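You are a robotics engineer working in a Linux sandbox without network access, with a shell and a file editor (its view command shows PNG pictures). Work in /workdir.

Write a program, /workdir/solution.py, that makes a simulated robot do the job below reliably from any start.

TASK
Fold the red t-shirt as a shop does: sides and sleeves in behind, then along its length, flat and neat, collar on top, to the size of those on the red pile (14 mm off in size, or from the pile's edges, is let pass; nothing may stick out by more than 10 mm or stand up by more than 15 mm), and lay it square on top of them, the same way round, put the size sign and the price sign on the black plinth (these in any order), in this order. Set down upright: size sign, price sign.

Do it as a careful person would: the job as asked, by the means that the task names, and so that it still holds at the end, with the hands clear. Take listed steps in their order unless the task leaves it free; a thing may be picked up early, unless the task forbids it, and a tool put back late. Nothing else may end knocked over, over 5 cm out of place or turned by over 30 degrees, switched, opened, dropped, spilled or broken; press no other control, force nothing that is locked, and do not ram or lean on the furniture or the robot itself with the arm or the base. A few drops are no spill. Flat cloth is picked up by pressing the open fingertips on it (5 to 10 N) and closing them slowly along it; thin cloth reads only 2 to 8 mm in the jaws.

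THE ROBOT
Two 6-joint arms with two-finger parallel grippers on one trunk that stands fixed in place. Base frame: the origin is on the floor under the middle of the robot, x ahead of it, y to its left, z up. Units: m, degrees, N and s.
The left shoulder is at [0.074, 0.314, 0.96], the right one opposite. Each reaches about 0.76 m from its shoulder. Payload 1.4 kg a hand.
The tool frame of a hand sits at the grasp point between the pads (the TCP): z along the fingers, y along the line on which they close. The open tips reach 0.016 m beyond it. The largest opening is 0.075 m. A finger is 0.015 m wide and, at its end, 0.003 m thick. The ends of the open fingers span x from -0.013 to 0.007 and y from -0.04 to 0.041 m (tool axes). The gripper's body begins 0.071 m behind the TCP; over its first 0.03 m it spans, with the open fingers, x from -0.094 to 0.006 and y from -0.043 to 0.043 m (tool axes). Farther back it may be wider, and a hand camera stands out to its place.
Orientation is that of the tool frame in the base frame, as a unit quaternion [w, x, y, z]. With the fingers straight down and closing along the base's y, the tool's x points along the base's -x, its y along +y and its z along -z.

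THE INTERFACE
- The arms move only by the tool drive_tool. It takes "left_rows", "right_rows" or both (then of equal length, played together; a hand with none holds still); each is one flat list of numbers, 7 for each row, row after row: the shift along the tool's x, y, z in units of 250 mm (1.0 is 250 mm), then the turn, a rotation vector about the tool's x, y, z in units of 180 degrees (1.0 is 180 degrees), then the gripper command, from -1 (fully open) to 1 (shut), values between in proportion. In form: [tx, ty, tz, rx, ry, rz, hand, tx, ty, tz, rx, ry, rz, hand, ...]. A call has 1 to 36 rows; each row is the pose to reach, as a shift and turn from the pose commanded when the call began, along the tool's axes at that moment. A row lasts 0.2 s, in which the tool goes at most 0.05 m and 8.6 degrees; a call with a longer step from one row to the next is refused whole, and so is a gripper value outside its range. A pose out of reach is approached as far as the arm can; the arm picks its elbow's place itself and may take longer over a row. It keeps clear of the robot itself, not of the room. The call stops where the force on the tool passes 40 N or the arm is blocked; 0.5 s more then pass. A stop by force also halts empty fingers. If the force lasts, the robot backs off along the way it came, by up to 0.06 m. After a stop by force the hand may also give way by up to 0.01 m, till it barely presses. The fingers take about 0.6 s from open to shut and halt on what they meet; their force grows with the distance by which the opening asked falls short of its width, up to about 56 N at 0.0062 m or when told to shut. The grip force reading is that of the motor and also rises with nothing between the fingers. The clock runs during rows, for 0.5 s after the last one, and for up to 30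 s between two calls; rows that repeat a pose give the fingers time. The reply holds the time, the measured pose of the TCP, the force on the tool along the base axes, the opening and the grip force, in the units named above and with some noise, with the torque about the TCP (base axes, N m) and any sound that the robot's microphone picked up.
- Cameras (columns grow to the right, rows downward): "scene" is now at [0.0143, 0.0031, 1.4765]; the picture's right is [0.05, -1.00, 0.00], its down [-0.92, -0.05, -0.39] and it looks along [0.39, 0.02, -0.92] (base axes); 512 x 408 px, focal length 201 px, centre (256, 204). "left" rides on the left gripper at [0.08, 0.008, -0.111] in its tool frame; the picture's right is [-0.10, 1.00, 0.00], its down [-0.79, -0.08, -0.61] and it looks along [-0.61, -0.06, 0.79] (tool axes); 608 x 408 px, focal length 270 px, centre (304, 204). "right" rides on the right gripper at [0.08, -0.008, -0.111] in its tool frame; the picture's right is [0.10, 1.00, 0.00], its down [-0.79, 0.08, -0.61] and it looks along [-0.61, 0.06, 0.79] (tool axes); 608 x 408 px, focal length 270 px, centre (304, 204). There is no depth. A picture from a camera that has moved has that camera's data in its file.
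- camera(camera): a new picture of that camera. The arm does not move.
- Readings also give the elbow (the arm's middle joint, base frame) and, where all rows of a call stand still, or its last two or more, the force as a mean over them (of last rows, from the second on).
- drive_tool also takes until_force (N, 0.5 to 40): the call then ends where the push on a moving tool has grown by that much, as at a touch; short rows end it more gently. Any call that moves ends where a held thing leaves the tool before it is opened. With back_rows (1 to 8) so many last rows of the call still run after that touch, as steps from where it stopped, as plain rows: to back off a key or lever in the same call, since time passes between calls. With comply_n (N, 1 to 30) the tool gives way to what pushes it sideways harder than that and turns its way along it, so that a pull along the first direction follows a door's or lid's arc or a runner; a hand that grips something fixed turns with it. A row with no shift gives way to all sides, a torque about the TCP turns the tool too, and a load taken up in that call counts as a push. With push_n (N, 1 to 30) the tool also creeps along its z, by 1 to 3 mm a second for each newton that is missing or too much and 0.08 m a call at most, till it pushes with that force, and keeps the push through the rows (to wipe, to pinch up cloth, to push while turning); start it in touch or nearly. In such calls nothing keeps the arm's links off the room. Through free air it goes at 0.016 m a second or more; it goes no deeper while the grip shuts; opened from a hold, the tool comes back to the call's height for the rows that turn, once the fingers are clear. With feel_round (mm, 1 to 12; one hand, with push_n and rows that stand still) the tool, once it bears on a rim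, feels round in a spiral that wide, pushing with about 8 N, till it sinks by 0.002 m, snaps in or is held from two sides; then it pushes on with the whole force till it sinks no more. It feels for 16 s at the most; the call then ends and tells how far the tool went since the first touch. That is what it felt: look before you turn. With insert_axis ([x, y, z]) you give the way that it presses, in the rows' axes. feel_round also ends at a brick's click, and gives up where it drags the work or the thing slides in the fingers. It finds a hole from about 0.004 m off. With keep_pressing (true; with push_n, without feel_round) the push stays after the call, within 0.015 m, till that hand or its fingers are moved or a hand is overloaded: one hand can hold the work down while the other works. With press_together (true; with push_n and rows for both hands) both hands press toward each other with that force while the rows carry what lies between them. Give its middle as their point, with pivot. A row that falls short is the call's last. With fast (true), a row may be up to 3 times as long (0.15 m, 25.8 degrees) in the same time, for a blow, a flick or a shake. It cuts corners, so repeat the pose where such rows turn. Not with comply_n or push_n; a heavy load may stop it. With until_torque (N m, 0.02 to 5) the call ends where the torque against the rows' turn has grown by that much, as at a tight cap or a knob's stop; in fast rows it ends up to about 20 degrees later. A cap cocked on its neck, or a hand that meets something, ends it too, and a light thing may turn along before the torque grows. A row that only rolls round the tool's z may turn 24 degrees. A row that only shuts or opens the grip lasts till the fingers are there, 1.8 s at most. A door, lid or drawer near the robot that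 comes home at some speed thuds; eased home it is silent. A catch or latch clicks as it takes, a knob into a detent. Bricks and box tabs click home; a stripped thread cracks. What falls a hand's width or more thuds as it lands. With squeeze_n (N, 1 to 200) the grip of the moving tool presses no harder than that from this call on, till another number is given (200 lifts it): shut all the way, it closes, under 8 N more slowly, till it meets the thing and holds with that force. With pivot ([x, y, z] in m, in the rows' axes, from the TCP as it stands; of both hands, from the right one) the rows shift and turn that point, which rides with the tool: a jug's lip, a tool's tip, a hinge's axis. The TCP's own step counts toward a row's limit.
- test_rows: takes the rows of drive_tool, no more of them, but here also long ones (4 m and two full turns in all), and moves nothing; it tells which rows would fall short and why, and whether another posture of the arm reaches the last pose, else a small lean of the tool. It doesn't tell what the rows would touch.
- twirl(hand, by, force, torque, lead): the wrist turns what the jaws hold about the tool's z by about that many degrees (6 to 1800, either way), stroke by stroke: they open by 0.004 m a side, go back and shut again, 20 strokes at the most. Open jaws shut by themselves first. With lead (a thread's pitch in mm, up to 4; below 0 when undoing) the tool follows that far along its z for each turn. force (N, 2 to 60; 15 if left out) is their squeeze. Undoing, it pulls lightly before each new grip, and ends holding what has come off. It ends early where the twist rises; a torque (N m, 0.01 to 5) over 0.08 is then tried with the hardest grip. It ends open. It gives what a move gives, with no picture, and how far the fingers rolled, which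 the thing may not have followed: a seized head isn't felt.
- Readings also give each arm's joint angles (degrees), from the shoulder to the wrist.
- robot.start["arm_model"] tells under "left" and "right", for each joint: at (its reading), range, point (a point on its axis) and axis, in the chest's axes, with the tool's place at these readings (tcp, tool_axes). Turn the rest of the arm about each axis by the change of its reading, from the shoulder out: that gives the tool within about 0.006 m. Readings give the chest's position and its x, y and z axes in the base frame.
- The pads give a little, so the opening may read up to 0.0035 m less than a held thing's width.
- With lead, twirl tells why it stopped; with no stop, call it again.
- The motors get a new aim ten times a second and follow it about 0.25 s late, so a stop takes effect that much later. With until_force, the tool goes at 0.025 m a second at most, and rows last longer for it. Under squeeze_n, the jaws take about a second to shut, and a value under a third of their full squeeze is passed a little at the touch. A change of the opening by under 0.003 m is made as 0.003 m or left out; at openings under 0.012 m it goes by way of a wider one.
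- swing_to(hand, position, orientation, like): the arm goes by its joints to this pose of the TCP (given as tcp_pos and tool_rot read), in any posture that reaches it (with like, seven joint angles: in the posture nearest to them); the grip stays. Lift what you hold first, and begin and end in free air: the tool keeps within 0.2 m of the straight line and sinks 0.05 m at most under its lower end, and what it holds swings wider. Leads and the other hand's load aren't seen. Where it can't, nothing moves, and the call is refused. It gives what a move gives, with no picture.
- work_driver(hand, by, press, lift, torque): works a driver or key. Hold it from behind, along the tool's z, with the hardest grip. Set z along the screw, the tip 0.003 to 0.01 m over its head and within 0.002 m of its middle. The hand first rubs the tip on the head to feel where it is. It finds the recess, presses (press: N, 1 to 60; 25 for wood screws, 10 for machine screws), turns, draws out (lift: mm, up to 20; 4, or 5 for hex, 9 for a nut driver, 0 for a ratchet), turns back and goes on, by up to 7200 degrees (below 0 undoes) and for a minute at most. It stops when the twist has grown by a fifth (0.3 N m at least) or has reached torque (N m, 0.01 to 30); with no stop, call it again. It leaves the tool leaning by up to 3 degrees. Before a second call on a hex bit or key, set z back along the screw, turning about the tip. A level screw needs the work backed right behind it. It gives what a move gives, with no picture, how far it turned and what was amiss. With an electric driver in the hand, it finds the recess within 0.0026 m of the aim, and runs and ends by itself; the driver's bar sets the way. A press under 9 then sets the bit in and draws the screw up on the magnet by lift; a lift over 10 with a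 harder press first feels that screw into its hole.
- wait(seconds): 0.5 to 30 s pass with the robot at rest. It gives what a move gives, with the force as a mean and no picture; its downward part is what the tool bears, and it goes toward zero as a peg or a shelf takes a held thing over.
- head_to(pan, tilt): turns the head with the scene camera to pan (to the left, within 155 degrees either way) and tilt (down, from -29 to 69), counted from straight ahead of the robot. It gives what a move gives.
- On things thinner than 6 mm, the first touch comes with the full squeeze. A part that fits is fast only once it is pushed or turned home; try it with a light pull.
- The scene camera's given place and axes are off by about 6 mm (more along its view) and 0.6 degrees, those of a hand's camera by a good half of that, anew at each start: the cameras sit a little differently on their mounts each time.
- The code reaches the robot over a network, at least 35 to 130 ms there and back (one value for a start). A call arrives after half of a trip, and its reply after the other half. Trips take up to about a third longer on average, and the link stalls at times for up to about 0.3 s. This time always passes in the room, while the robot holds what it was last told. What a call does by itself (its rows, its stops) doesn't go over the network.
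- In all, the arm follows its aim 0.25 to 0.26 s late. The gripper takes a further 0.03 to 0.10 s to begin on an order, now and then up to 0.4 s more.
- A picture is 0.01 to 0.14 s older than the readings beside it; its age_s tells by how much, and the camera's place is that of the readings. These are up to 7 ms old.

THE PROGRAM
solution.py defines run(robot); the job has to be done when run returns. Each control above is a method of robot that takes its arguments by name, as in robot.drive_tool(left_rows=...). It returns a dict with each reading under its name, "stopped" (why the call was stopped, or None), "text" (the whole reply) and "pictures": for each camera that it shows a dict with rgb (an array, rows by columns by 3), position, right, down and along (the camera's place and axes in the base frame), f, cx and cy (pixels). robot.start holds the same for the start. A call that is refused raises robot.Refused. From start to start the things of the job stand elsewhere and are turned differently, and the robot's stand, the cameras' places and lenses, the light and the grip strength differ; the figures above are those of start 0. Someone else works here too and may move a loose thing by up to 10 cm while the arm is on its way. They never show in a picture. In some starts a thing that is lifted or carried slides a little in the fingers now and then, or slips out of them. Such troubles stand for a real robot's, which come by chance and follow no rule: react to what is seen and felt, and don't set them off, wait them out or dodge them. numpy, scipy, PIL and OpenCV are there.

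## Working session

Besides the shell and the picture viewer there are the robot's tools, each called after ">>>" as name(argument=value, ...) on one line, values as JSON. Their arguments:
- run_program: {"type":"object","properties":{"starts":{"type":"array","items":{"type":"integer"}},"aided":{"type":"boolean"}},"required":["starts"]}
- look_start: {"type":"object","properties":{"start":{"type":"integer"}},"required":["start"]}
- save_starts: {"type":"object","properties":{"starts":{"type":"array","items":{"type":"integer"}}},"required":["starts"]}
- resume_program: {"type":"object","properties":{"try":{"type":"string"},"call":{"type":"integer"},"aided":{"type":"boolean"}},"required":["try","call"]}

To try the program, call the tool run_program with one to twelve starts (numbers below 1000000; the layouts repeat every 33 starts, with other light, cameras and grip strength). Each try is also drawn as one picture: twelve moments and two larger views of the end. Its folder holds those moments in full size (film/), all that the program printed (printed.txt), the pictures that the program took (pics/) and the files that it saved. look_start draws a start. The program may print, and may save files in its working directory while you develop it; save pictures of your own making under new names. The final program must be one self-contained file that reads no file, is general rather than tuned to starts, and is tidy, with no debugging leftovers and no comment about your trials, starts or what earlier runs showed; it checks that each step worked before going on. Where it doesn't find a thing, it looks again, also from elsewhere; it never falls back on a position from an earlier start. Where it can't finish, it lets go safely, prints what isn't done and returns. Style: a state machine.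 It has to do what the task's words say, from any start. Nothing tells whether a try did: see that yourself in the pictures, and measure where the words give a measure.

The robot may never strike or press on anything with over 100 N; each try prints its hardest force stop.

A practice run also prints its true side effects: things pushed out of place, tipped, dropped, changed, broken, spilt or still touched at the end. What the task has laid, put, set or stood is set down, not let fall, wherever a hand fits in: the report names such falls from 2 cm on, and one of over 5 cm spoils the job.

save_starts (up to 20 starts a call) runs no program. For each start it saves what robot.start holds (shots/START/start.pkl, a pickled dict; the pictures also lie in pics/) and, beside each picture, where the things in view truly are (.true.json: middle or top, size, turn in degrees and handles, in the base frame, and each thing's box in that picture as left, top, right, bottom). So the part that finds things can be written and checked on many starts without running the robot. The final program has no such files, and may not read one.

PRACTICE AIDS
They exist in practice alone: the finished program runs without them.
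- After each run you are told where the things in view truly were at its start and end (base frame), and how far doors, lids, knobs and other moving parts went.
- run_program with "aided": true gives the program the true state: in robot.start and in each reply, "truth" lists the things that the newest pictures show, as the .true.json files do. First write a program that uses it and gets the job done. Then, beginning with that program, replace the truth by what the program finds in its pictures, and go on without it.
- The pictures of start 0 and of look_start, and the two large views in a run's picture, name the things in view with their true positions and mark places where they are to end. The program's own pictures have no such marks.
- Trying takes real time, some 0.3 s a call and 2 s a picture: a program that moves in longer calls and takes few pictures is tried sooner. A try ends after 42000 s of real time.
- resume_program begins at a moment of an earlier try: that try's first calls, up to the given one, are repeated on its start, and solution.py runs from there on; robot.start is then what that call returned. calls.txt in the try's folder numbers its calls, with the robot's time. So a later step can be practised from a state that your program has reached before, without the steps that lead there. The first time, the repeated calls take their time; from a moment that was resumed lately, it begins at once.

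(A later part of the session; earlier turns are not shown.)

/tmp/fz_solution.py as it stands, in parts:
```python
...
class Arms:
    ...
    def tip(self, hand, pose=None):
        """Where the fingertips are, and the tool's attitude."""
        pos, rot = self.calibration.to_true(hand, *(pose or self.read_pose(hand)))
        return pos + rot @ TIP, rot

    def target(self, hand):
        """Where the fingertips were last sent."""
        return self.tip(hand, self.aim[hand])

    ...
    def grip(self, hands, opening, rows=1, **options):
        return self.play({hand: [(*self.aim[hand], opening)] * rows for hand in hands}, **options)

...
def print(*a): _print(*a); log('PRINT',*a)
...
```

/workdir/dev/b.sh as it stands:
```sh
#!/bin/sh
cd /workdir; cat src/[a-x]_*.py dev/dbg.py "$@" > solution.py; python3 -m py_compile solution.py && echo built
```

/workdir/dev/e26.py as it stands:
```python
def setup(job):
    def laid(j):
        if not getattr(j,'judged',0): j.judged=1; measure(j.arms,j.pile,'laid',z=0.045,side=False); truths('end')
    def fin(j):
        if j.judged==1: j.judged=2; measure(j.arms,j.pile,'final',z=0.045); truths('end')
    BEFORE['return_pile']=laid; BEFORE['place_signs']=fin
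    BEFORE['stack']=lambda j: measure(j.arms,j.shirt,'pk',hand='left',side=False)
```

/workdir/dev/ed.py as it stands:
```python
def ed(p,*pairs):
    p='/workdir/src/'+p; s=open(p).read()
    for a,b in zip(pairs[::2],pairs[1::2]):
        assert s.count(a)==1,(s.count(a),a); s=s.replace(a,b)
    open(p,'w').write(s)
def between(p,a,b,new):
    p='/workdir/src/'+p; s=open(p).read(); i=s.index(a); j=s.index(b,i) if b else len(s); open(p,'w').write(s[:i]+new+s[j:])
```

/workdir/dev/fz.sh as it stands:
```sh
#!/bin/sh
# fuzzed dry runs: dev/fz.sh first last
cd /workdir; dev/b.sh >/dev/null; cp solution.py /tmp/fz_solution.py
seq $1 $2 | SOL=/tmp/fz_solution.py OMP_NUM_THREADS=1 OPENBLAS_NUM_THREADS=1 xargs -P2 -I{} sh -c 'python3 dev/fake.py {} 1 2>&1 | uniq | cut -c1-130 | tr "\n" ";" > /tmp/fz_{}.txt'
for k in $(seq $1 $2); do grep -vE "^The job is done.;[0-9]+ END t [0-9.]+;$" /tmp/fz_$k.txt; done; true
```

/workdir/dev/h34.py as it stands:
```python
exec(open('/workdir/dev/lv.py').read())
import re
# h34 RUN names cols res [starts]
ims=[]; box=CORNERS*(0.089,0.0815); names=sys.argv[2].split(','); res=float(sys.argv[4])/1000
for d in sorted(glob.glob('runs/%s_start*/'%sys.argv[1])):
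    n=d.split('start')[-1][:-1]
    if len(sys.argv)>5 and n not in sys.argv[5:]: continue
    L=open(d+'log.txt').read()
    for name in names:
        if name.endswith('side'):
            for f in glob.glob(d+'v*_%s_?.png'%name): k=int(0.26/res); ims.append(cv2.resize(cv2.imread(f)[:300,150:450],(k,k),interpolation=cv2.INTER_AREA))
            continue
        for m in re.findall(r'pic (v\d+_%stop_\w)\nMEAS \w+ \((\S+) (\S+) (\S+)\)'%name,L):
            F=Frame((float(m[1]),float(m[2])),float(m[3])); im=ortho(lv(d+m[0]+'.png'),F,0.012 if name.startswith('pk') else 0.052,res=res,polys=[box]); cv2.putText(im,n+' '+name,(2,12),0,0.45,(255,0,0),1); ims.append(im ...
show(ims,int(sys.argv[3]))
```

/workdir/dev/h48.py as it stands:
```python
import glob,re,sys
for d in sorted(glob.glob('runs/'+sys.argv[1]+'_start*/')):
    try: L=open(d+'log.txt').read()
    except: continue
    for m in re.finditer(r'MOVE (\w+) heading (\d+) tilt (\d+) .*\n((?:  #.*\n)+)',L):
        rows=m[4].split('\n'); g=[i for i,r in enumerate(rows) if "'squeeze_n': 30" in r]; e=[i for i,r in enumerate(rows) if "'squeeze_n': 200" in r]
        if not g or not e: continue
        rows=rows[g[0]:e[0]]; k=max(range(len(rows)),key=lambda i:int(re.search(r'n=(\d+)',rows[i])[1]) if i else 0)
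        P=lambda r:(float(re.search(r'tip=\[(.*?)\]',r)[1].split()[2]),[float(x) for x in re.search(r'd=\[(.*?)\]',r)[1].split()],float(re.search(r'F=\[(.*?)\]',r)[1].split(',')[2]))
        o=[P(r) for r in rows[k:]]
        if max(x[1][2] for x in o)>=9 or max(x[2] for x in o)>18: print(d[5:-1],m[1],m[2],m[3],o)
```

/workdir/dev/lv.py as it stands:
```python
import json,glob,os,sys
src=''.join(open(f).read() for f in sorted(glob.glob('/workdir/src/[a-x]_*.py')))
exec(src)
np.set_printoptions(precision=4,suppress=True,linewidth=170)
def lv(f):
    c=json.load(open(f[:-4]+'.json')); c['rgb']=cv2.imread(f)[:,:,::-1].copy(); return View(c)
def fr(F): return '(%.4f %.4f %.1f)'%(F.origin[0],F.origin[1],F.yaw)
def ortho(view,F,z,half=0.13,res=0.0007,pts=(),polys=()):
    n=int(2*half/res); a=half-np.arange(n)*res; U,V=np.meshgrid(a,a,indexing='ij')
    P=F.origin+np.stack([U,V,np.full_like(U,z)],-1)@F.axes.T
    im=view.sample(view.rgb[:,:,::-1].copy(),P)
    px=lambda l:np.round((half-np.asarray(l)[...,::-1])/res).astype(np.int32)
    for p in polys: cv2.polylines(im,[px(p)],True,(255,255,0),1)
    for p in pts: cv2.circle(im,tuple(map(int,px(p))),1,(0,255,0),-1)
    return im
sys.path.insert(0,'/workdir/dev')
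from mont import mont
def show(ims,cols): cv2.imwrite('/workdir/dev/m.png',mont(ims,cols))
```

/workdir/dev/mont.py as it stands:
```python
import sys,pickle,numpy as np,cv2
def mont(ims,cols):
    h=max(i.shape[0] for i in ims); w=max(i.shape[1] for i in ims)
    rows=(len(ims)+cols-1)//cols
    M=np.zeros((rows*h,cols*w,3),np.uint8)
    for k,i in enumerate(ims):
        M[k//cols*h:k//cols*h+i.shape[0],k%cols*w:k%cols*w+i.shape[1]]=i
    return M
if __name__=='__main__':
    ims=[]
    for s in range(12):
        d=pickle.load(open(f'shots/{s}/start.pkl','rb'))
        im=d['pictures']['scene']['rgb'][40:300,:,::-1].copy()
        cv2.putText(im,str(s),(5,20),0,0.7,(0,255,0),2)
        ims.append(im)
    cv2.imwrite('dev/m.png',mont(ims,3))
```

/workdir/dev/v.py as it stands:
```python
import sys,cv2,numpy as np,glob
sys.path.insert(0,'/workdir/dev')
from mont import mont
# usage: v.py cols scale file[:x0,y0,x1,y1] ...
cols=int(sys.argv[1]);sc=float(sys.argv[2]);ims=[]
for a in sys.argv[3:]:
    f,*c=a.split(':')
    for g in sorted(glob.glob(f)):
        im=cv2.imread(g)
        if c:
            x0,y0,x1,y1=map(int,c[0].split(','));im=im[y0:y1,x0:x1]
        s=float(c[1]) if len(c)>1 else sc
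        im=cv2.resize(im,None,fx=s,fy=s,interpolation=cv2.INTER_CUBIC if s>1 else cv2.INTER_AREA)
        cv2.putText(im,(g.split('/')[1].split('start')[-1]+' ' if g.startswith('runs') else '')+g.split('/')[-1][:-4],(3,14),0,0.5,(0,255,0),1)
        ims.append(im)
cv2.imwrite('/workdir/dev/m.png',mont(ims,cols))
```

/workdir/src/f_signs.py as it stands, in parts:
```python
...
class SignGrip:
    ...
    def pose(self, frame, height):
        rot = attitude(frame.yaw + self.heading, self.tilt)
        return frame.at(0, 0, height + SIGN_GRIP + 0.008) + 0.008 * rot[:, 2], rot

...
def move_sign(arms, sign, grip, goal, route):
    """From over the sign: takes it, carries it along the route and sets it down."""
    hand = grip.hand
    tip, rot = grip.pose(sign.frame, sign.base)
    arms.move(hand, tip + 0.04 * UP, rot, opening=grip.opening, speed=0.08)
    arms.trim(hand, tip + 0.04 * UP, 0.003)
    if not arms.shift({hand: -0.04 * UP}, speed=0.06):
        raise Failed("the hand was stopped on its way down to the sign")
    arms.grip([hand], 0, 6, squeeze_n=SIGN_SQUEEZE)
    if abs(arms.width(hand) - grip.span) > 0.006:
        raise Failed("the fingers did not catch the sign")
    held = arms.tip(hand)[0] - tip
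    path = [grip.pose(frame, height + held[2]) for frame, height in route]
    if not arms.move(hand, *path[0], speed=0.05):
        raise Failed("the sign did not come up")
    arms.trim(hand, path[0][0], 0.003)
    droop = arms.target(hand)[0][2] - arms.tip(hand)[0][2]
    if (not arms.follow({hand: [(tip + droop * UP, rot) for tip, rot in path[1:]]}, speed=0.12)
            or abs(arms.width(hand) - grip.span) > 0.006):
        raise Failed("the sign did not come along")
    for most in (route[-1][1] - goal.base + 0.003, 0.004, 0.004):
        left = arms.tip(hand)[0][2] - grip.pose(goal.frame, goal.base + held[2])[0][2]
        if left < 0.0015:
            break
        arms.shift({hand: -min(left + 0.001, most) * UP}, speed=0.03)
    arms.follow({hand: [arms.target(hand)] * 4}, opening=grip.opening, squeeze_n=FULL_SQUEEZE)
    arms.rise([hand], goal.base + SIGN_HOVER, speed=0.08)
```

```bash
cd /workdir; ls runs/059_start2098 | head -50; python3 dev/v.py 1 1 runs/059_start2098/v19_centre_shirt_l.png
```

```text
calls.txt
film
film.png
log.txt
pics
printed.txt
solution.py
states.json
v01_survey_s.json
v01_survey_s.png
v02_survey_s.json
v02_survey_s.png
v03_survey_s.json
v03_survey_s.png
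v04_survey_s.json
v04_survey_s.png
v05_survey_s.json
v05_survey_s.png
v06_clear_room_s.json
v06_clear_room_s.png
v07_clear_room_s.json
v07_clear_room_s.png
v08_clear_room_l.json
v08_clear_room_l.png
v09_clear_room_s.json
v09_clear_room_s.png
v10_clear_room_s.json
v10_clear_room_s.png
v11_clear_room_l.json
v11_clear_room_l.png
v12_clear_room_s.json
v12_clear_room_s.png
v13_clear_room_s.json
v13_clear_room_s.png
v14_centre_shirt_s.json
v14_centre_shirt_s.png
v15_centre_shirt_s.json
v15_centre_shirt_s.png
v16_centre_shirt_l.json
v16_centre_shirt_l.png
v17_centre_shirt_s.json
v17_centre_shirt_s.png
v18_centre_shirt_s.json
v18_centre_shirt_s.png
v19_centre_shirt_l.json
v19_centre_shirt_l.png
v20_centre_shirt_s.json
v20_centre_shirt_s.png
v21_centre_shirt_s.json
v21_centre_shirt_s.png
```

```bash
cd /workdir; python3 dev/v.py 3 1 runs/059_start2098/v18_centre_shirt_s.png runs/059_start2098/v19_centre_shirt_l.png runs/059_start2098/v20_centre_shirt_s.png; python3 dev/h48.py 059; grep -n -B6 -A6 "v19_centre" runs/059_start2098/log.txt | cut -c1-200
```

```text
059_start2086 left 0 0 [(26.3, [-0.0, 0.0, 0.0], 1.0), (20.4, [-1.0, 1.0, 9.0], 12.7), (19.3, [-1.0, 1.0, 12.0], 15.8), (18.5, [-1.0, 1.0, 15.0], 20.3)]
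059_start2086 left 180 0 [(25.8, [-1.0, 0.0, -0.0], -0.2), (18.5, [-1.0, 2.0, 7.0], 24.9), (14.2, [-2.0, 3.0, 6.0], 24.6), (11.8, [-2.0, 3.0, 6.0], 26.0)]
059_start2086 left 0 0 [(27.6, [-2.0, -1.0, 1.0], 0.0), (23.7, [-4.0, -1.0, 12.0], 27.2), (20.8, [-6.0, -1.0, 12.0], 27.3), (17.1, [-6.0, -1.0, 13.0], 28.1)]
059_start2086 left 180 0 [(27.6, [4.0, 1.0, 1.0], -0.3), (18.2, [1.0, 2.0, 7.0], 24.7), (14.2, [1.0, 3.0, 7.0], 24.7)]
059_start2098 left 0 0 [(28.1, [-0.0, 1.0, 1.0], 0.5), (19.2, [-0.0, 1.0, 7.0], 10.3), (18.4, [-0.0, 1.0, 10.0], 13.6), (17.4, [-1.0, 2.0, 13.0], 18.9)]
059_start2098 left 0 0 [(26.7, [-2.0, -2.0, 1.0], -2.2), (23.1, [-3.0, -1.0, 11.0], 21.1), (22.0, [-4.0, -1.0, 14.0], 27.9), (19.0, [-5.0, -2.0, 15.0], 30.1)]
059_start2098 left 0 0 [(27.2, [2.0, 1.0, 2.0], -0.4), (15.9, [0.0, 0.0, 5.0], 6.8), (15.3, [0.0, 0.0, 7.0], 8.5), (13.9, [0.0, 0.0, 9.0], 9.4)]
059_start2125 left 0 0 [(26.7, [-0.0, 0.0, 0.0], 1.3), (23.0, [-1.0, 0.0, 11.0], 16.7), (22.0, [-1.0, 0.0, 14.0], 21.0), (20.8, [-2.0, -0.0, 17.0], 26.4)]
059_start2206 left 0 0 [(27.6, [0.0, -1.0, -0.0], 2.8), (23.1, [-0.0, 0.0, 10.0], 20.2), (21.0, [-3.0, -0.0, 12.0], 27.4), (18.3, [-4.0, -1.0, 14.0], 28.6)]
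059_start2206 left 0 0 [(26.7, [1.0, -0.0, 0.0], 1.2), (22.9, [0.0, 0.0, 11.0], 15.8), (21.8, [0.0, 0.0, 14.0], 18.2), (20.3, [-0.0, 0.0, 17.0], 22.9)]
059_start2206 left 180 0 [(25.9, [-1.0, -0.0, -1.0], -0.6), (19.6, [-2.0, 0.0, 8.0], 30.5), (15.9, [0.0, 2.0, 8.0], 22.4), (10.9, [0.0, 2.0, 7.0], 21.3)]
059_start2206 left 0 0 [(26.5, [1.0, -0.0, -0.0], -2.1), (22.5, [-0.0, 0.0, 11.0], 24.3), (20.6, [-3.0, -0.0, 13.0], 27.9), (17.6, [-4.0, -1.0, 14.0], 29.5)]
059_start2206 left 180 0 [(25.6, [1.0, -0.0, -1.0], 0.8), (19.4, [-3.0, 1.0, 7.0], 29.3), (16.9, [-0.0, 3.0, 9.0], 2.2), (15.9, [-0.0, 0.0, 3.0], 16.3)]
98-  #88 t=144.4 l n=27 tip=[183.3 561.2 233.7] d=[ 1. -0.  0.] z=[-0.02  0.   -1.  ] F=[3.2, 4.9, 1.6] w=55.9 gf=0.1 wall=152   
99-  pic v17_centre_shirt_s
100-  sign size sign (0.5301 0.4526 -89.0) 0.0 (array([-17.,   3.]), 1)
101-  pic v18_centre_shirt_s
102-  sign price sign (0.4457 0.3911 6.3) 0.0 (array([-15.,   1.]), 5)
103-  #91 t=148.3 l n=11 tip=[444.7 388.   79.6] d=[-1. -3. -0.] z=[-0.  0. -1.] F=[-7.7, -2.4, -0.5] w=55.9 gf=0.1 wall=156   
104:  pic v19_centre_shirt_l
105-PRINT 1 the price sign is not in view, or not upright
106-  #93 t=149.8 r n=3 tip=[ 176.5 -559.   235.1] d=[-2.  1.  0.] z=[-0.04 -0.   -1.  ] F=[1.0, -1.8, 1.2] w=75.1 gf=0.0 wall=157 {'squeeze_n': 200}  
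107-  #94 t=150.7 r n=1 tip=[ 176.5 -559.   235.1] d=[-2.  1.  0.] z=[-0.04 -0.   -1.  ] F=[1.1, -1.9, 0.3] w=75.1 gf=0.1 wall=158   
108-  #95 t=152.1 l n=3 tip=[445.2 387.9  80. ] d=[-0. -3. -0.] z=[-0.  0. -1.] F=[0.1, 0.5, -0.3] w=74.8 gf=0.0 wall=159 {'squeeze_n': 200}  
109-  #96 t=153.1 l n=2 tip=[446.6 389.4 119. ] d=[ 1. -2. -1.] z=[-0. -0. -1.] F=[-5.2, -2.2, -1.4] w=74.8 gf=0.0 wall=159   
110-  #97 t=156.0 l n=11 tip=[182.3 561.3 232.6] d=[-0. -0. -1.] z=[-0.02  0.01 -1.  ] F=[1.0, 4.3, 2.1] w=74.8 gf=0.1 wall=162   
```

View /workdir/dev/m.png

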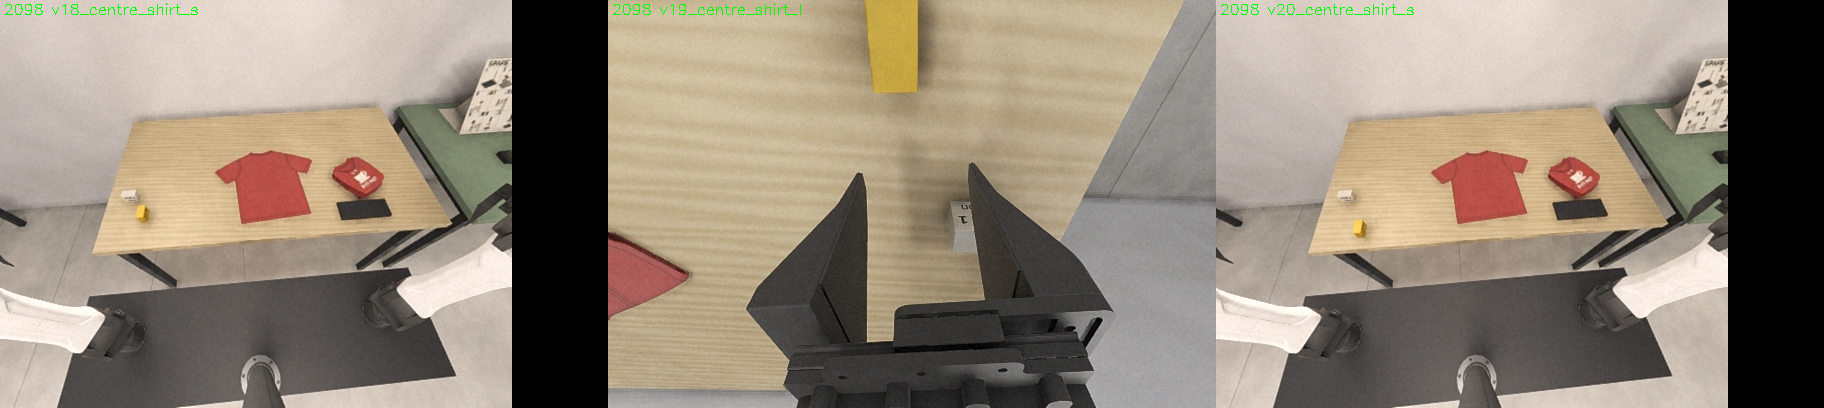

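```bash
cd /workdir; cp -r src old/src059; python3 - <<'E'
exec(open('/workdir/dev/ed.py').read())
ed('f_signs.py','''        left = arms.tip(hand)[0][2] - grip.pose(goal.frame, goal.base + held[2])[0][2]
        if left < 0.0015:
            break
''','''        height = arms.tip(hand)[0][2]
        left, pressed = height - grip.pose(goal.frame, goal.base + held[2])[0][2], height - arms.target(hand)[0][2]
        if left < 0.0015 or pressed > 0.006:
            break
''')
E
timeout 550 dev/fz.sh 33 72; dev/b.sh dev/e26.py; python3 -c "print([2211+k for k in (4,8,13,14,19,20,22,23,25,26,29,31)])"
```

```text
built
[2215, 2219, 2224, 2225, 2230, 2231, 2233, 2234, 2236, 2237, 2240, 2242]
```

>>> run_program(starts=[2215,2219,2224,2225,2230,2231,2233,2234,2236,2237,2240,2242], aided=true)

```text
start 2215: the program ran to its end; ended at 588 s after 281 calls; force stops 0; side effects: none; picture: runs/060_start2215/film.png
truly, at the start (base frame, m): red t-shirt middle [0.548, 0.011, 0.742], its own corners (two of the hem, then the upper outer ends) [[0.374, -0.135, 0.742], [0.358, 0.134, 0.745], [0.622, 0.225, 0.743], [0.649, -0.191, 0.743]], the middle of its top edge [0.708, 0.021, 0.742], 100% lying open; size sign middle [0.422, 0.242, 0.761], turned 159.0 degrees; black plinth top [0.365, -0.34, 0.755], turned -90.0 degrees; price sign middle [0.643, 0.322, 0.761], turned -140.0 degrees; folded red t-shirt middle [0.58, -0.283, 0.77], turned -81.0 degrees; folded red t-shirt middle [0.577, -0.275, 0.75], turned -83.0 degrees
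truly, at the end (base frame, m): red t-shirt middle [0.582, -0.292, 0.792], its own corners (two of the hem, then the upper outer ends) [[0.641, -0.278, 0.793], [0.656, -0.287, 0.792], [0.576, -0.239, 0.797], [0.572, -0.295, 0.787]], the middle of its top edge [0.665, -0.269, 0.784], 28% lying open; size sign middle [0.356, -0.294, 0.776], turned 88.0 degrees; black plinth top [0.365, -0.34, 0.755], turned -90.0 degrees; price sign middle [0.353, -0.381, 0.776], turned 90.0 degrees
The job is done.

start 2219: the program ran to its end; ended at 719 s after 341 calls; force stops 0; side effects: none; picture: runs/060_start2219/film.png
truly, at the start (base frame, m): red t-shirt middle [0.545, -0.064, 0.742], its own corners (two of the hem, then the upper outer ends) [[0.355, -0.188, 0.742], [0.371, 0.08, 0.745], [0.644, 0.139, 0.743], [0.62, -0.278, 0.743]], the middle of its top edge [0.705, -0.074, 0.742], 100% lying open; size sign middle [0.438, 0.274, 0.761], turned -99.0 degrees; black plinth top [0.415, -0.44, 0.755], turned -90.0 degrees; price sign middle [0.478, 0.122, 0.761], turned 170.0 degrees; folded red t-shirt middle [0.567, -0.526, 0.77], turned -110.0 degrees; folded red t-shirt middle [0.564, -0.527, 0.75], turned -113.0 degrees
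truly, at the end (base frame, m): red t-shirt middle [0.563, -0.528, 0.791], its own corners (two of the hem, then the upper outer ends) [[0.62, -0.543, 0.79], [0.597, -0.596, 0.79], [0.6, -0.508, 0.793], [0.579, -0.574, 0.786]], the middle of its top edge [0.623, -0.568, 0.782], 30% lying open; size sign middle [0.418, -0.477, 0.776], turned 91.0 degrees; black plinth top [0.415, -0.44, 0.755], turned -90.0 degrees; price sign middle [0.414, -0.395, 0.776], turned 90.0 degrees; folded red t-shirt middle [0.566, -0.531, 0.77], turned -119.0 degrees; folded red t-shirt middle [0.569, -0.531, 0.75], turned -116.0 degrees
The job is done.

start 2224: the program ran to its end; ended at 658 s after 311 calls; force stops 0; side effects: none; picture: runs/060_start2224/film.png
truly, at the start (base frame, m): red t-shirt middle [0.573, -0.032, 0.742], its own corners (two of the hem, then the upper outer ends) [[0.416, -0.194, 0.742], [0.372, 0.072, 0.745], [0.626, 0.189, 0.743], [0.694, -0.224, 0.743]], the middle of its top edge [0.732, -0.006, 0.742], 100% lying open; size sign middle [0.374, 0.251, 0.761], turned -173.0 degrees; black plinth top [0.415, -0.39, 0.755], turned -90.0 degrees; price sign middle [0.435, 0.171, 0.761], turned -61.0 degrees
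truly, at the end (base frame, m): red t-shirt middle [0.642, -0.386, 0.79], its own corners (two of the hem, then the upper outer ends) [[0.716, -0.366, 0.791], [0.72, -0.41, 0.79], [0.663, -0.343, 0.795], [0.667, -0.42, 0.79]], the middle of its top edge [0.725, -0.366, 0.787], 28% lying open; size sign middle [0.42, -0.432, 0.776], turned 90.0 degrees; black plinth top [0.415, -0.39, 0.755], turned -90.0 degrees; price sign middle [0.42, -0.346, 0.776], turned 90.0 degrees
The job is done.

start 2225: the program ran to its end; ended at 658 s after 317 calls; force stops 0; side effects: none; picture: runs/060_start2225/film.png
truly, at the start (base frame, m): red t-shirt middle [0.523, -0.073, 0.742], its own corners (two of the hem, then the upper outer ends) [[0.335, -0.2, 0.742], [0.346, 0.069, 0.745], [0.619, 0.132, 0.743], [0.601, -0.286, 0.743]], the middle of its top edge [0.683, -0.08, 0.742], 100% lying open; size sign middle [0.335, 0.18, 0.761], turned 16.0 degrees; black plinth top [0.365, -0.44, 0.755], turned -90.0 degrees; price sign middle [0.546, 0.223, 0.761], turned -72.0 degrees; folded red t-shirt middle [0.573, -0.435, 0.77], turned -75.0 degrees; folded red t-shirt middle [0.57, -0.427, 0.75], turned -77.0 degrees
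truly, at the end (base frame, m): red t-shirt middle [0.58, -0.432, 0.791], its own corners (two of the hem, then the upper outer ends) [[0.649, -0.408, 0.793], [0.656, -0.459, 0.793], [0.601, -0.392, 0.794], [0.585, -0.452, 0.785]], the middle of its top edge [0.667, -0.421, 0.786], 28% lying open; size sign middle [0.364, -0.483, 0.776], turned -92.0 degrees; black plinth top [0.365, -0.44, 0.755], turned -90.0 degrees; price sign middle [0.366, -0.397, 0.776], turned -92.0 degrees
The job is done.

start 2230: the program ran to its end; ended at 764 s after 356 calls; force stops 0; side effects: tee pile was pushed out of place; picture: runs/060_start2230/film.png
truly, at the start (base frame, m): red t-shirt middle [0.588, -0.093, 0.742], its own corners (two of the hem, then the upper outer ends) [[0.416, -0.241, 0.742], [0.396, 0.028, 0.745], [0.659, 0.122, 0.743], [0.691, -0.295, 0.743]], the middle of its top edge [0.748, -0.081, 0.742], 100% lying open; size sign middle [0.396, 0.2, 0.761], turned -114.0 degrees; black plinth top [0.415, -0.44, 0.755], turned -90.0 degrees; price sign middle [0.482, 0.339, 0.761], turned 150.0 degrees; folded red t-shirt middle [0.568, -0.46, 0.77], turned -56.0 degrees; folded red t-shirt middle [0.561, -0.46, 0.75], turned -59.0 degrees
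truly, at the end (base frame, m): red t-shirt middle [0.568, -0.494, 0.783], its own corners (two of the hem, then the upper outer ends) [[0.63, -0.466, 0.786], [0.646, -0.519, 0.778], [0.574, -0.451, 0.801], [0.557, -0.499, 0.777]], the middle of its top edge [0.659, -0.476, 0.776], 29% lying open; size sign middle [0.411, -0.394, 0.776], turned 90.0 degrees; black plinth top [0.415, -0.44, 0.755], turned -90.0 degrees; price sign middle [0.413, -0.482, 0.776], turned 91.0 degrees
The job is done.

start 2231: the program ran to its end; ended at 704 s after 325 calls; force stops 0; side effects: none; picture: runs/060_start2231/film.png
truly, at the start (base frame, m): red t-shirt middle [0.543, -0.04, 0.742], its own corners (two of the hem, then the upper outer ends) [[0.353, -0.165, 0.742], [0.368, 0.104, 0.745], [0.642, 0.164, 0.743], [0.619, -0.254, 0.743]], the middle of its top edge [0.703, -0.049, 0.742], 100% lying open; size sign middle [0.423, 0.208, 0.761], turned -69.0 degrees; black plinth top [0.415, -0.49, 0.755], turned -90.0 degrees; price sign middle [0.506, 0.129, 0.761], turned -42.0 degrees
truly, at the end (base frame, m): red t-shirt middle [0.677, -0.456, 0.791], its own corners (two of the hem, then the upper outer ends) [[0.739, -0.449, 0.793], [0.749, -0.496, 0.79], [0.709, -0.412, 0.794], [0.68, -0.459, 0.785]], the middle of its top edge [0.767, -0.465, 0.782], 28% lying open; size sign middle [0.413, -0.453, 0.776], turned -88.0 degrees; black plinth top [0.415, -0.49, 0.755], turned -90.0 degrees; price sign middle [0.415, -0.537, 0.776], turned -90.0 degrees
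The job is done.

start 2233: the program ran to its end; ended at 700 s after 333 calls; force stops 0; side effects: none; picture: runs/060_start2233/film.png
truly, at the start (base frame, m): red t-shirt middle [0.473, -0.021, 0.742], its own corners (two of the hem, then the upper outer ends) [[0.327, -0.194, 0.742], [0.265, 0.068, 0.745], [0.511, 0.202, 0.743], [0.607, -0.205, 0.743]], the middle of its top edge [0.63, 0.016, 0.742], 100% lying open; size sign middle [0.247, 0.277, 0.761], turned -47.0 degrees; black plinth top [0.265, -0.39, 0.755], turned -90.0 degrees; price sign middle [0.406, 0.27, 0.761], turned -65.0 degrees
truly, at the end (base frame, m): red t-shirt middle [0.388, -0.476, 0.791], its own corners (two of the hem, then the upper outer ends) [[0.448, -0.471, 0.789], [0.448, -0.499, 0.791], [0.426, -0.437, 0.794], [0.409, -0.51, 0.789]], the middle of its top edge [0.472, -0.503, 0.782], 29% lying open; size sign middle [0.256, -0.432, 0.776], turned -87.0 degrees; black plinth top [0.265, -0.39, 0.755], turned -90.0 degrees; price sign middle [0.263, -0.349, 0.776], turned 91.0 degrees; folded red t-shirt middle [0.397, -0.482, 0.77], turned -98.0 degrees; folded red t-shirt middle [0.394, -0.488, 0.75], turned -97.0 degrees
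The job is done.

start 2234: the program ran to its end; ended at 672 s after 312 calls; force stops 0; side effects: none; picture: runs/060_start2234/film.png
truly, at the start (base frame, m): red t-shirt middle [0.458, -0.104, 0.742], its own corners (two of the hem, then the upper outer ends) [[0.282, -0.247, 0.742], [0.269, 0.022, 0.745], [0.535, 0.109, 0.743], [0.555, -0.309, 0.743]], the middle of its top edge [0.618, -0.096, 0.742], 100% lying open; size sign middle [0.339, 0.4, 0.761], turned -74.0 degrees; black plinth top [0.265, -0.44, 0.755], turned -90.0 degrees; price sign middle [0.273, 0.266, 0.761], turned -132.0 degrees; folded red t-shirt middle [0.433, -0.483, 0.77], turned -118.0 degrees; folded red t-shirt middle [0.431, -0.48, 0.75], turned -121.0 degrees
truly, at the end (base frame, m): red t-shirt middle [0.406, -0.47, 0.791], its own corners (two of the hem, then the upper outer ends) [[0.475, -0.484, 0.79], [0.454, -0.541, 0.79], [0.437, -0.427, 0.794], [0.403, -0.524, 0.79]], the middle of its top edge [0.482, -0.518, 0.783], 28% lying open; size sign middle [0.266, -0.398, 0.776], turned -91.0 degrees; black plinth top [0.265, -0.44, 0.755], turned -90.0 degrees; price sign middle [0.255, -0.485, 0.776], turned 89.0 degrees; folded red t-shirt middle [0.415, -0.477, 0.77], turned -115.0 degrees; folded red t-shirt middle [0.417, -0.48, 0.75], turned -115.0 degrees
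The job is done.

start 2236: the program ran to its end; ended at 698 s after 334 calls; force stops 0; side effects: none; picture: runs/060_start2236/film.png
truly, at the start (base frame, m): red t-shirt middle [0.473, -0.074, 0.742], its own corners (two of the hem, then the upper outer ends) [[0.291, -0.209, 0.742], [0.29, 0.06, 0.745], [0.56, 0.135, 0.743], [0.561, -0.283, 0.743]], the middle of its top edge [0.633, -0.074, 0.742], 100% lying open; size sign middle [0.357, 0.118, 0.761], turned -39.0 degrees; black plinth top [0.315, -0.44, 0.755], turned -90.0 degrees; price sign middle [0.593, 0.217, 0.761], turned 30.0 degrees; folded red t-shirt middle [0.498, -0.396, 0.77], turned -60.0 degrees; folded red t-shirt middle [0.492, -0.393, 0.75], turned -63.0 degrees
truly, at the end (base frame, m): red t-shirt middle [0.492, -0.394, 0.791], its own corners (two of the hem, then the upper outer ends) [[0.548, -0.36, 0.79], [0.565, -0.411, 0.789], [0.487, -0.358, 0.795], [0.471, -0.39, 0.785]], the middle of its top edge [0.586, -0.369, 0.774], 29% lying open; size sign middle [0.318, -0.484, 0.776], turned -90.0 degrees; black plinth top [0.315, -0.44, 0.755], turned -90.0 degrees; price sign middle [0.318, -0.399, 0.776], turned -90.0 degrees; folded red t-shirt middle [0.493, -0.393, 0.77], turned -73.0 degrees; folded red t-shirt middle [0.496, -0.393, 0.75], turned -70.0 degrees
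The job is done.

start 2237: the program ran to its end; ended at 710 s after 324 calls; force stops 0; side effects: none; picture: runs/060_start2237/film.png
truly, at the start (base frame, m): red t-shirt middle [0.438, -0.089, 0.742], its own corners (two of the hem, then the upper outer ends) [[0.24, -0.197, 0.742], [0.277, 0.07, 0.745], [0.554, 0.106, 0.743], [0.497, -0.308, 0.743]], the middle of its top edge [0.598, -0.111, 0.742], 100% lying open; size sign middle [0.375, 0.162, 0.761], turned -49.0 degrees; black plinth top [0.265, -0.49, 0.755], turned -90.0 degrees; price sign middle [0.565, 0.149, 0.761], turned 113.0 degrees; folded red t-shirt middle [0.442, -0.471, 0.77], turned -123.0 degrees; folded red t-shirt middle [0.44, -0.465, 0.75], turned -126.0 degrees
truly, at the end (base frame, m): red t-shirt middle [0.419, -0.458, 0.791], its own corners (two of the hem, then the upper outer ends) [[0.484, -0.484, 0.79], [0.452, -0.525, 0.79], [0.456, -0.44, 0.794], [0.41, -0.488, 0.785]], the middle of its top edge [0.485, -0.516, 0.782], 30% lying open; size sign middle [0.269, -0.531, 0.776], turned -90.0 degrees; black plinth top [0.265, -0.49, 0.755], turned -90.0 degrees; price sign middle [0.267, -0.443, 0.776], turned 93.0 degrees; folded red t-shirt middle [0.424, -0.464, 0.77], turned -122.0 degrees; folded red t-shirt middle [0.426, -0.462, 0.75], turned -118.0 degrees
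Not done: standing the price sign upright

start 2240: the program ran to its end; ended at 627 s after 299 calls; force stops 0; side effects: none; picture: runs/060_start2240/film.png
truly, at the start (base frame, m): red t-shirt middle [0.433, 0.02, 0.742], its own corners (two of the hem, then the upper outer ends) [[0.256, -0.122, 0.742], [0.245, 0.147, 0.745], [0.512, 0.233, 0.743], [0.529, -0.185, 0.743]], the middle of its top edge [0.593, 0.027, 0.742], 100% lying open; size sign middle [0.266, 0.31, 0.761], turned 3.0 degrees; black plinth top [0.265, -0.39, 0.755], turned -90.0 degrees; price sign middle [0.389, 0.278, 0.761], turned 78.0 degrees; folded red t-shirt middle [0.46, -0.44, 0.77], turned -112.0 degrees; folded red t-shirt middle [0.457, -0.44, 0.75], turned -114.0 degrees
truly, at the end (base frame, m): red t-shirt middle [0.45, -0.435, 0.792], its own corners (two of the hem, then the upper outer ends) [[0.514, -0.457, 0.79], [0.487, -0.488, 0.792], [0.491, -0.421, 0.8], [0.438, -0.427, 0.785]], the middle of its top edge [0.524, -0.49, 0.782], 30% lying open; size sign middle [0.265, -0.436, 0.776], turned -89.0 degrees; black plinth top [0.265, -0.39, 0.755], turned -90.0 degrees; price sign middle [0.266, -0.35, 0.776], turned -89.0 degrees; folded red t-shirt middle [0.455, -0.442, 0.77], turned -118.0 degrees; folded red t-shirt middle [0.456, -0.442, 0.75], turned -113.0 degrees
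Not done: standing the price sign upright

start 2242: the program ran to its end; ended at 600 s after 296 calls; force stops 0; side effects: none; picture: runs/060_start2242/film.png
truly, at the start (base frame, m): red t-shirt middle [0.51, 0.028, 0.742], its own corners (two of the hem, then the upper outer ends) [[0.32, -0.097, 0.742], [0.335, 0.172, 0.745], [0.609, 0.232, 0.743], [0.586, -0.186, 0.743]], the middle of its top edge [0.67, 0.019, 0.742], 100% lying open; size sign middle [0.4, 0.465, 0.761], turned -28.0 degrees; black plinth top [0.365, -0.34, 0.755], turned -90.0 degrees; price sign middle [0.527, 0.283, 0.761], turned 75.0 degrees; folded red t-shirt middle [0.522, -0.304, 0.77], turned -96.0 degrees; folded red t-shirt middle [0.518, -0.306, 0.75], turned -99.0 degrees
truly, at the end (base frame, m): red t-shirt middle [0.525, -0.303, 0.79], its own corners (two of the hem, then the upper outer ends) [[0.59, -0.287, 0.79], [0.591, -0.337, 0.791], [0.55, -0.265, 0.795], [0.539, -0.347, 0.79]], the middle of its top edge [0.614, -0.302, 0.782], 29% lying open; size sign middle [0.364, -0.294, 0.776], turned -88.0 degrees; black plinth top [0.365, -0.34, 0.755], turned -90.0 degrees; price sign middle [0.365, -0.381, 0.776], turned -89.0 degrees
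The job is done.
```

```bash
cd /workdir; python3 dev/h34.py 060 pk,laid,final 6 0.9; grep -E "STATE|PUSH|TRUE (fetch|stack|return|place|end) [TBs]|PRINT|NOTOK|MEAS" runs/060_start2230/log.txt | tail -52 | cut -c1-170
```

```text
STATE turn_round call 135 t 230.3 shirt (0.3041 0.0023 -1.5) pile (0.5496 -0.4605 33.9)
STATE turn_round call 146 t 260.4 shirt (0.3042 0.0024 -1.5) pile (0.5496 -0.4605 33.9)
STATE turn_round call 157 t 290.9 shirt (0.4665 -0.1833 83.7) pile (0.5496 -0.4605 33.9)
STATE fold_length call 158 t 290.9 shirt (0.6765 -0.0113 175.9) pile (0.5496 -0.4605 33.9)
STATE line_up call 173 t 333.5 shirt (0.5274 -0.0006 -4.0) pile (0.5496 -0.4605 33.9)
STATE line_up call 181 t 353.4 shirt (0.4010 0.0700 0.0) pile (0.5496 -0.4605 33.9)
STATE fetch_pile call 183 t 353.4 shirt (0.4048 0.0737 1.1) pile (0.5498 -0.4602 34.0)
  PUSH right open 21 z [ 0.5   0.01 -0.86] (0.5498 -0.4602 33.9) -> (0.5342 -0.3413 21.0) goal (0.4818 -0.1200 4.0) offset -40
STATE fetch_pile call 190 t 371.6 shirt (0.4048 0.0737 1.1) pile (0.5342 -0.3413 21.0)
  PUSH right open 19 z [ 0.52  0.13 -0.84] (0.5483 -0.3497 2.0) -> (0.5385 -0.2703 32.0) goal (0.4818 -0.1200 4.0) offset 20
STATE fetch_pile call 197 t 386.9 shirt (0.4048 0.0737 1.1) pile (0.5385 -0.2703 32.0)
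  PUSH right open 25 z [ 0.29  0.31 -0.91] (0.5316 -0.2731 31.1) -> (0.4976 -0.1995 17.6) goal (0.4818 -0.1200 4.0) offset -14
STATE fetch_pile call 204 t 402.2 shirt (0.4048 0.0737 1.1) pile (0.4976 -0.1995 17.6)
  PUSH right open 75 z [-0.03  0.12 -0.99] (0.5045 -0.2014 16.4) -> (0.4818 -0.1200 4.0) goal (0.4818 -0.1200 4.0) offset -6
STATE fetch_pile call 211 t 418.1 shirt (0.4048 0.0737 1.1) pile (0.4818 -0.1200 4.0)
STATE stack call 212 t 418.1 shirt (0.4048 0.0737 1.1) pile (0.4882 -0.1229 6.9)
MEAS pk (0.4048 0.0737 1.1) u [-91. 123.] v [-119.   81.] size [[214. 200.]]
  TRUE stack shirt [0.491, -0.122, 0.793] top 0.82 own [[0.555, -0.101, 0.79], [0.565, -0.155, 0.79]] neck [0.582, -0.115, 0.782]
  TRUE stack T [0.505, -0.121, 0.77] -85.0 0
  TRUE stack B [0.498, -0.118, 0.75] -83.0 0
STATE flatten call 230 t 470.0 shirt (0.4048 0.0736 1.0) pile (0.4882 -0.1229 6.9)
STATE return_pile call 239 t 496.5 shirt (0.4048 0.0736 1.0) pile (0.4882 -0.1229 6.9)
MEAS laid (0.4882 -0.1229 6.9) u [-106.   80.] v [-84.  82.] size [[186. 165.]]
  TRUE end shirt [0.491, -0.122, 0.791] top 0.809 own [[0.555, -0.101, 0.79], [0.564, -0.156, 0.79]] neck [0.582, -0.116, 0.782]
  TRUE end size sign [0.579, 0.391, 0.761] 91.0 0
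  TRUE end T [0.505, -0.121, 0.77] -85.0 0
  TRUE end B [0.498, -0.118, 0.75] -83.0 0
  PUSH right open 36 z [ 0.32 -0.36 -0.88] (0.4855 -0.1261 8.6) -> (0.5492 -0.2729 18.4) goal (0.5603 -0.4615 25.5) offset -20
STATE return_pile call 249 t 527.8 shirt (0.4048 0.0736 1.0) pile (0.5492 -0.2729 18.4)
  PUSH right open 14 z [ 0.54  0.44 -0.72] (0.5813 -0.2565 40.1) -> (0.5446 -0.2225 14.3) goal (0.5603 -0.4615 25.5) offset -20
STATE return_pile call 256 t 543.8 shirt (0.4048 0.0736 1.0) pile (0.5446 -0.2225 14.3)
  PUSH right open 48 z [ 0.29 -0.34 -0.89] (0.5470 -0.2272 14.3) -> (0.5622 -0.3865 -3.4) goal (0.5603 -0.4615 25.5) offset 10
STATE return_pile call 263 t 566.2 shirt (0.4048 0.0736 1.0) pile (0.5622 -0.3865 -3.4)
  PUSH right open 17 z [ 0.55  0.27 -0.79] (0.6039 -0.3870 5.6) -> (0.5973 -0.3375 -30.6) goal (0.5603 -0.4615 25.5) offset -40
STATE return_pile call 270 t 581.5 shirt (0.4048 0.0736 1.0) pile (0.5973 -0.3375 -30.6)
  PUSH right open 21 z [ 0.43 -0.2  -0.88] (0.5903 -0.3431 -25.9) -> (0.5744 -0.3686 -18.0) goal (0.5603 -0.4615 25.5) offset -10
STATE return_pile call 277 t 599.7 shirt (0.4048 0.0736 1.0) pile (0.5744 -0.3686 -18.0)
  PUSH right open 21 z [ 0.33 -0.43 -0.84] (0.5788 -0.3702 -18.5) -> (0.5624 -0.4174 0.2) goal (0.5603 -0.4615 25.5) offset -20
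STATE return_pile call 284 t 619.4 shirt (0.4048 0.0736 1.0) pile (0.5624 -0.4174 0.2)
  PUSH right open 72 z [ 0.14 -0.4  -0.9 ] (0.5732 -0.4123 2.3) -> (0.5712 -0.4923 14.8) goal (0.5603 -0.4615 25.5) offset -0
STATE return_pile call 291 t 640.9 shirt (0.4048 0.0736 1.0) pile (0.5712 -0.4923 14.8)
STATE place_signs call 292 t 640.9 shirt (0.4048 0.0736 1.0) pile (0.5565 -0.4867 12.8)
MEAS final (0.5565 -0.4867 12.8) u [-89.  89.] v [-76. 124.] size [[178. 200.]]
  TRUE end shirt [0.568, -0.494, 0.783] top 0.813 own [[0.63, -0.466, 0.786], [0.646, -0.519, 0.778]] neck [0.659, -0.476, 0.776]
  TRUE end size sign [0.579, 0.391, 0.761] 91.0 0
  TRUE end T [0.588, -0.487, 0.763] -79.0 9
  TRUE end B [0.601, -0.365, 0.75] -84.0 0
STATE place_signs call 310 t 673.8 shirt (0.4048 0.0736 1.0) pile (0.5565 -0.4867 12.8)
STATE place_signs call 325 t 703.6 shirt (0.4048 0.0736 1.0) pile (0.5565 -0.4867 12.8)
STATE place_signs call 338 t 732.5 shirt (0.4048 0.0736 1.0) pile (0.5565 -0.4867 12.8)
STATE place_signs call 354 t 763.5 shirt (0.4048 0.0736 1.0) pile (0.5565 -0.4867 12.8)
PRINT The job is done.
```

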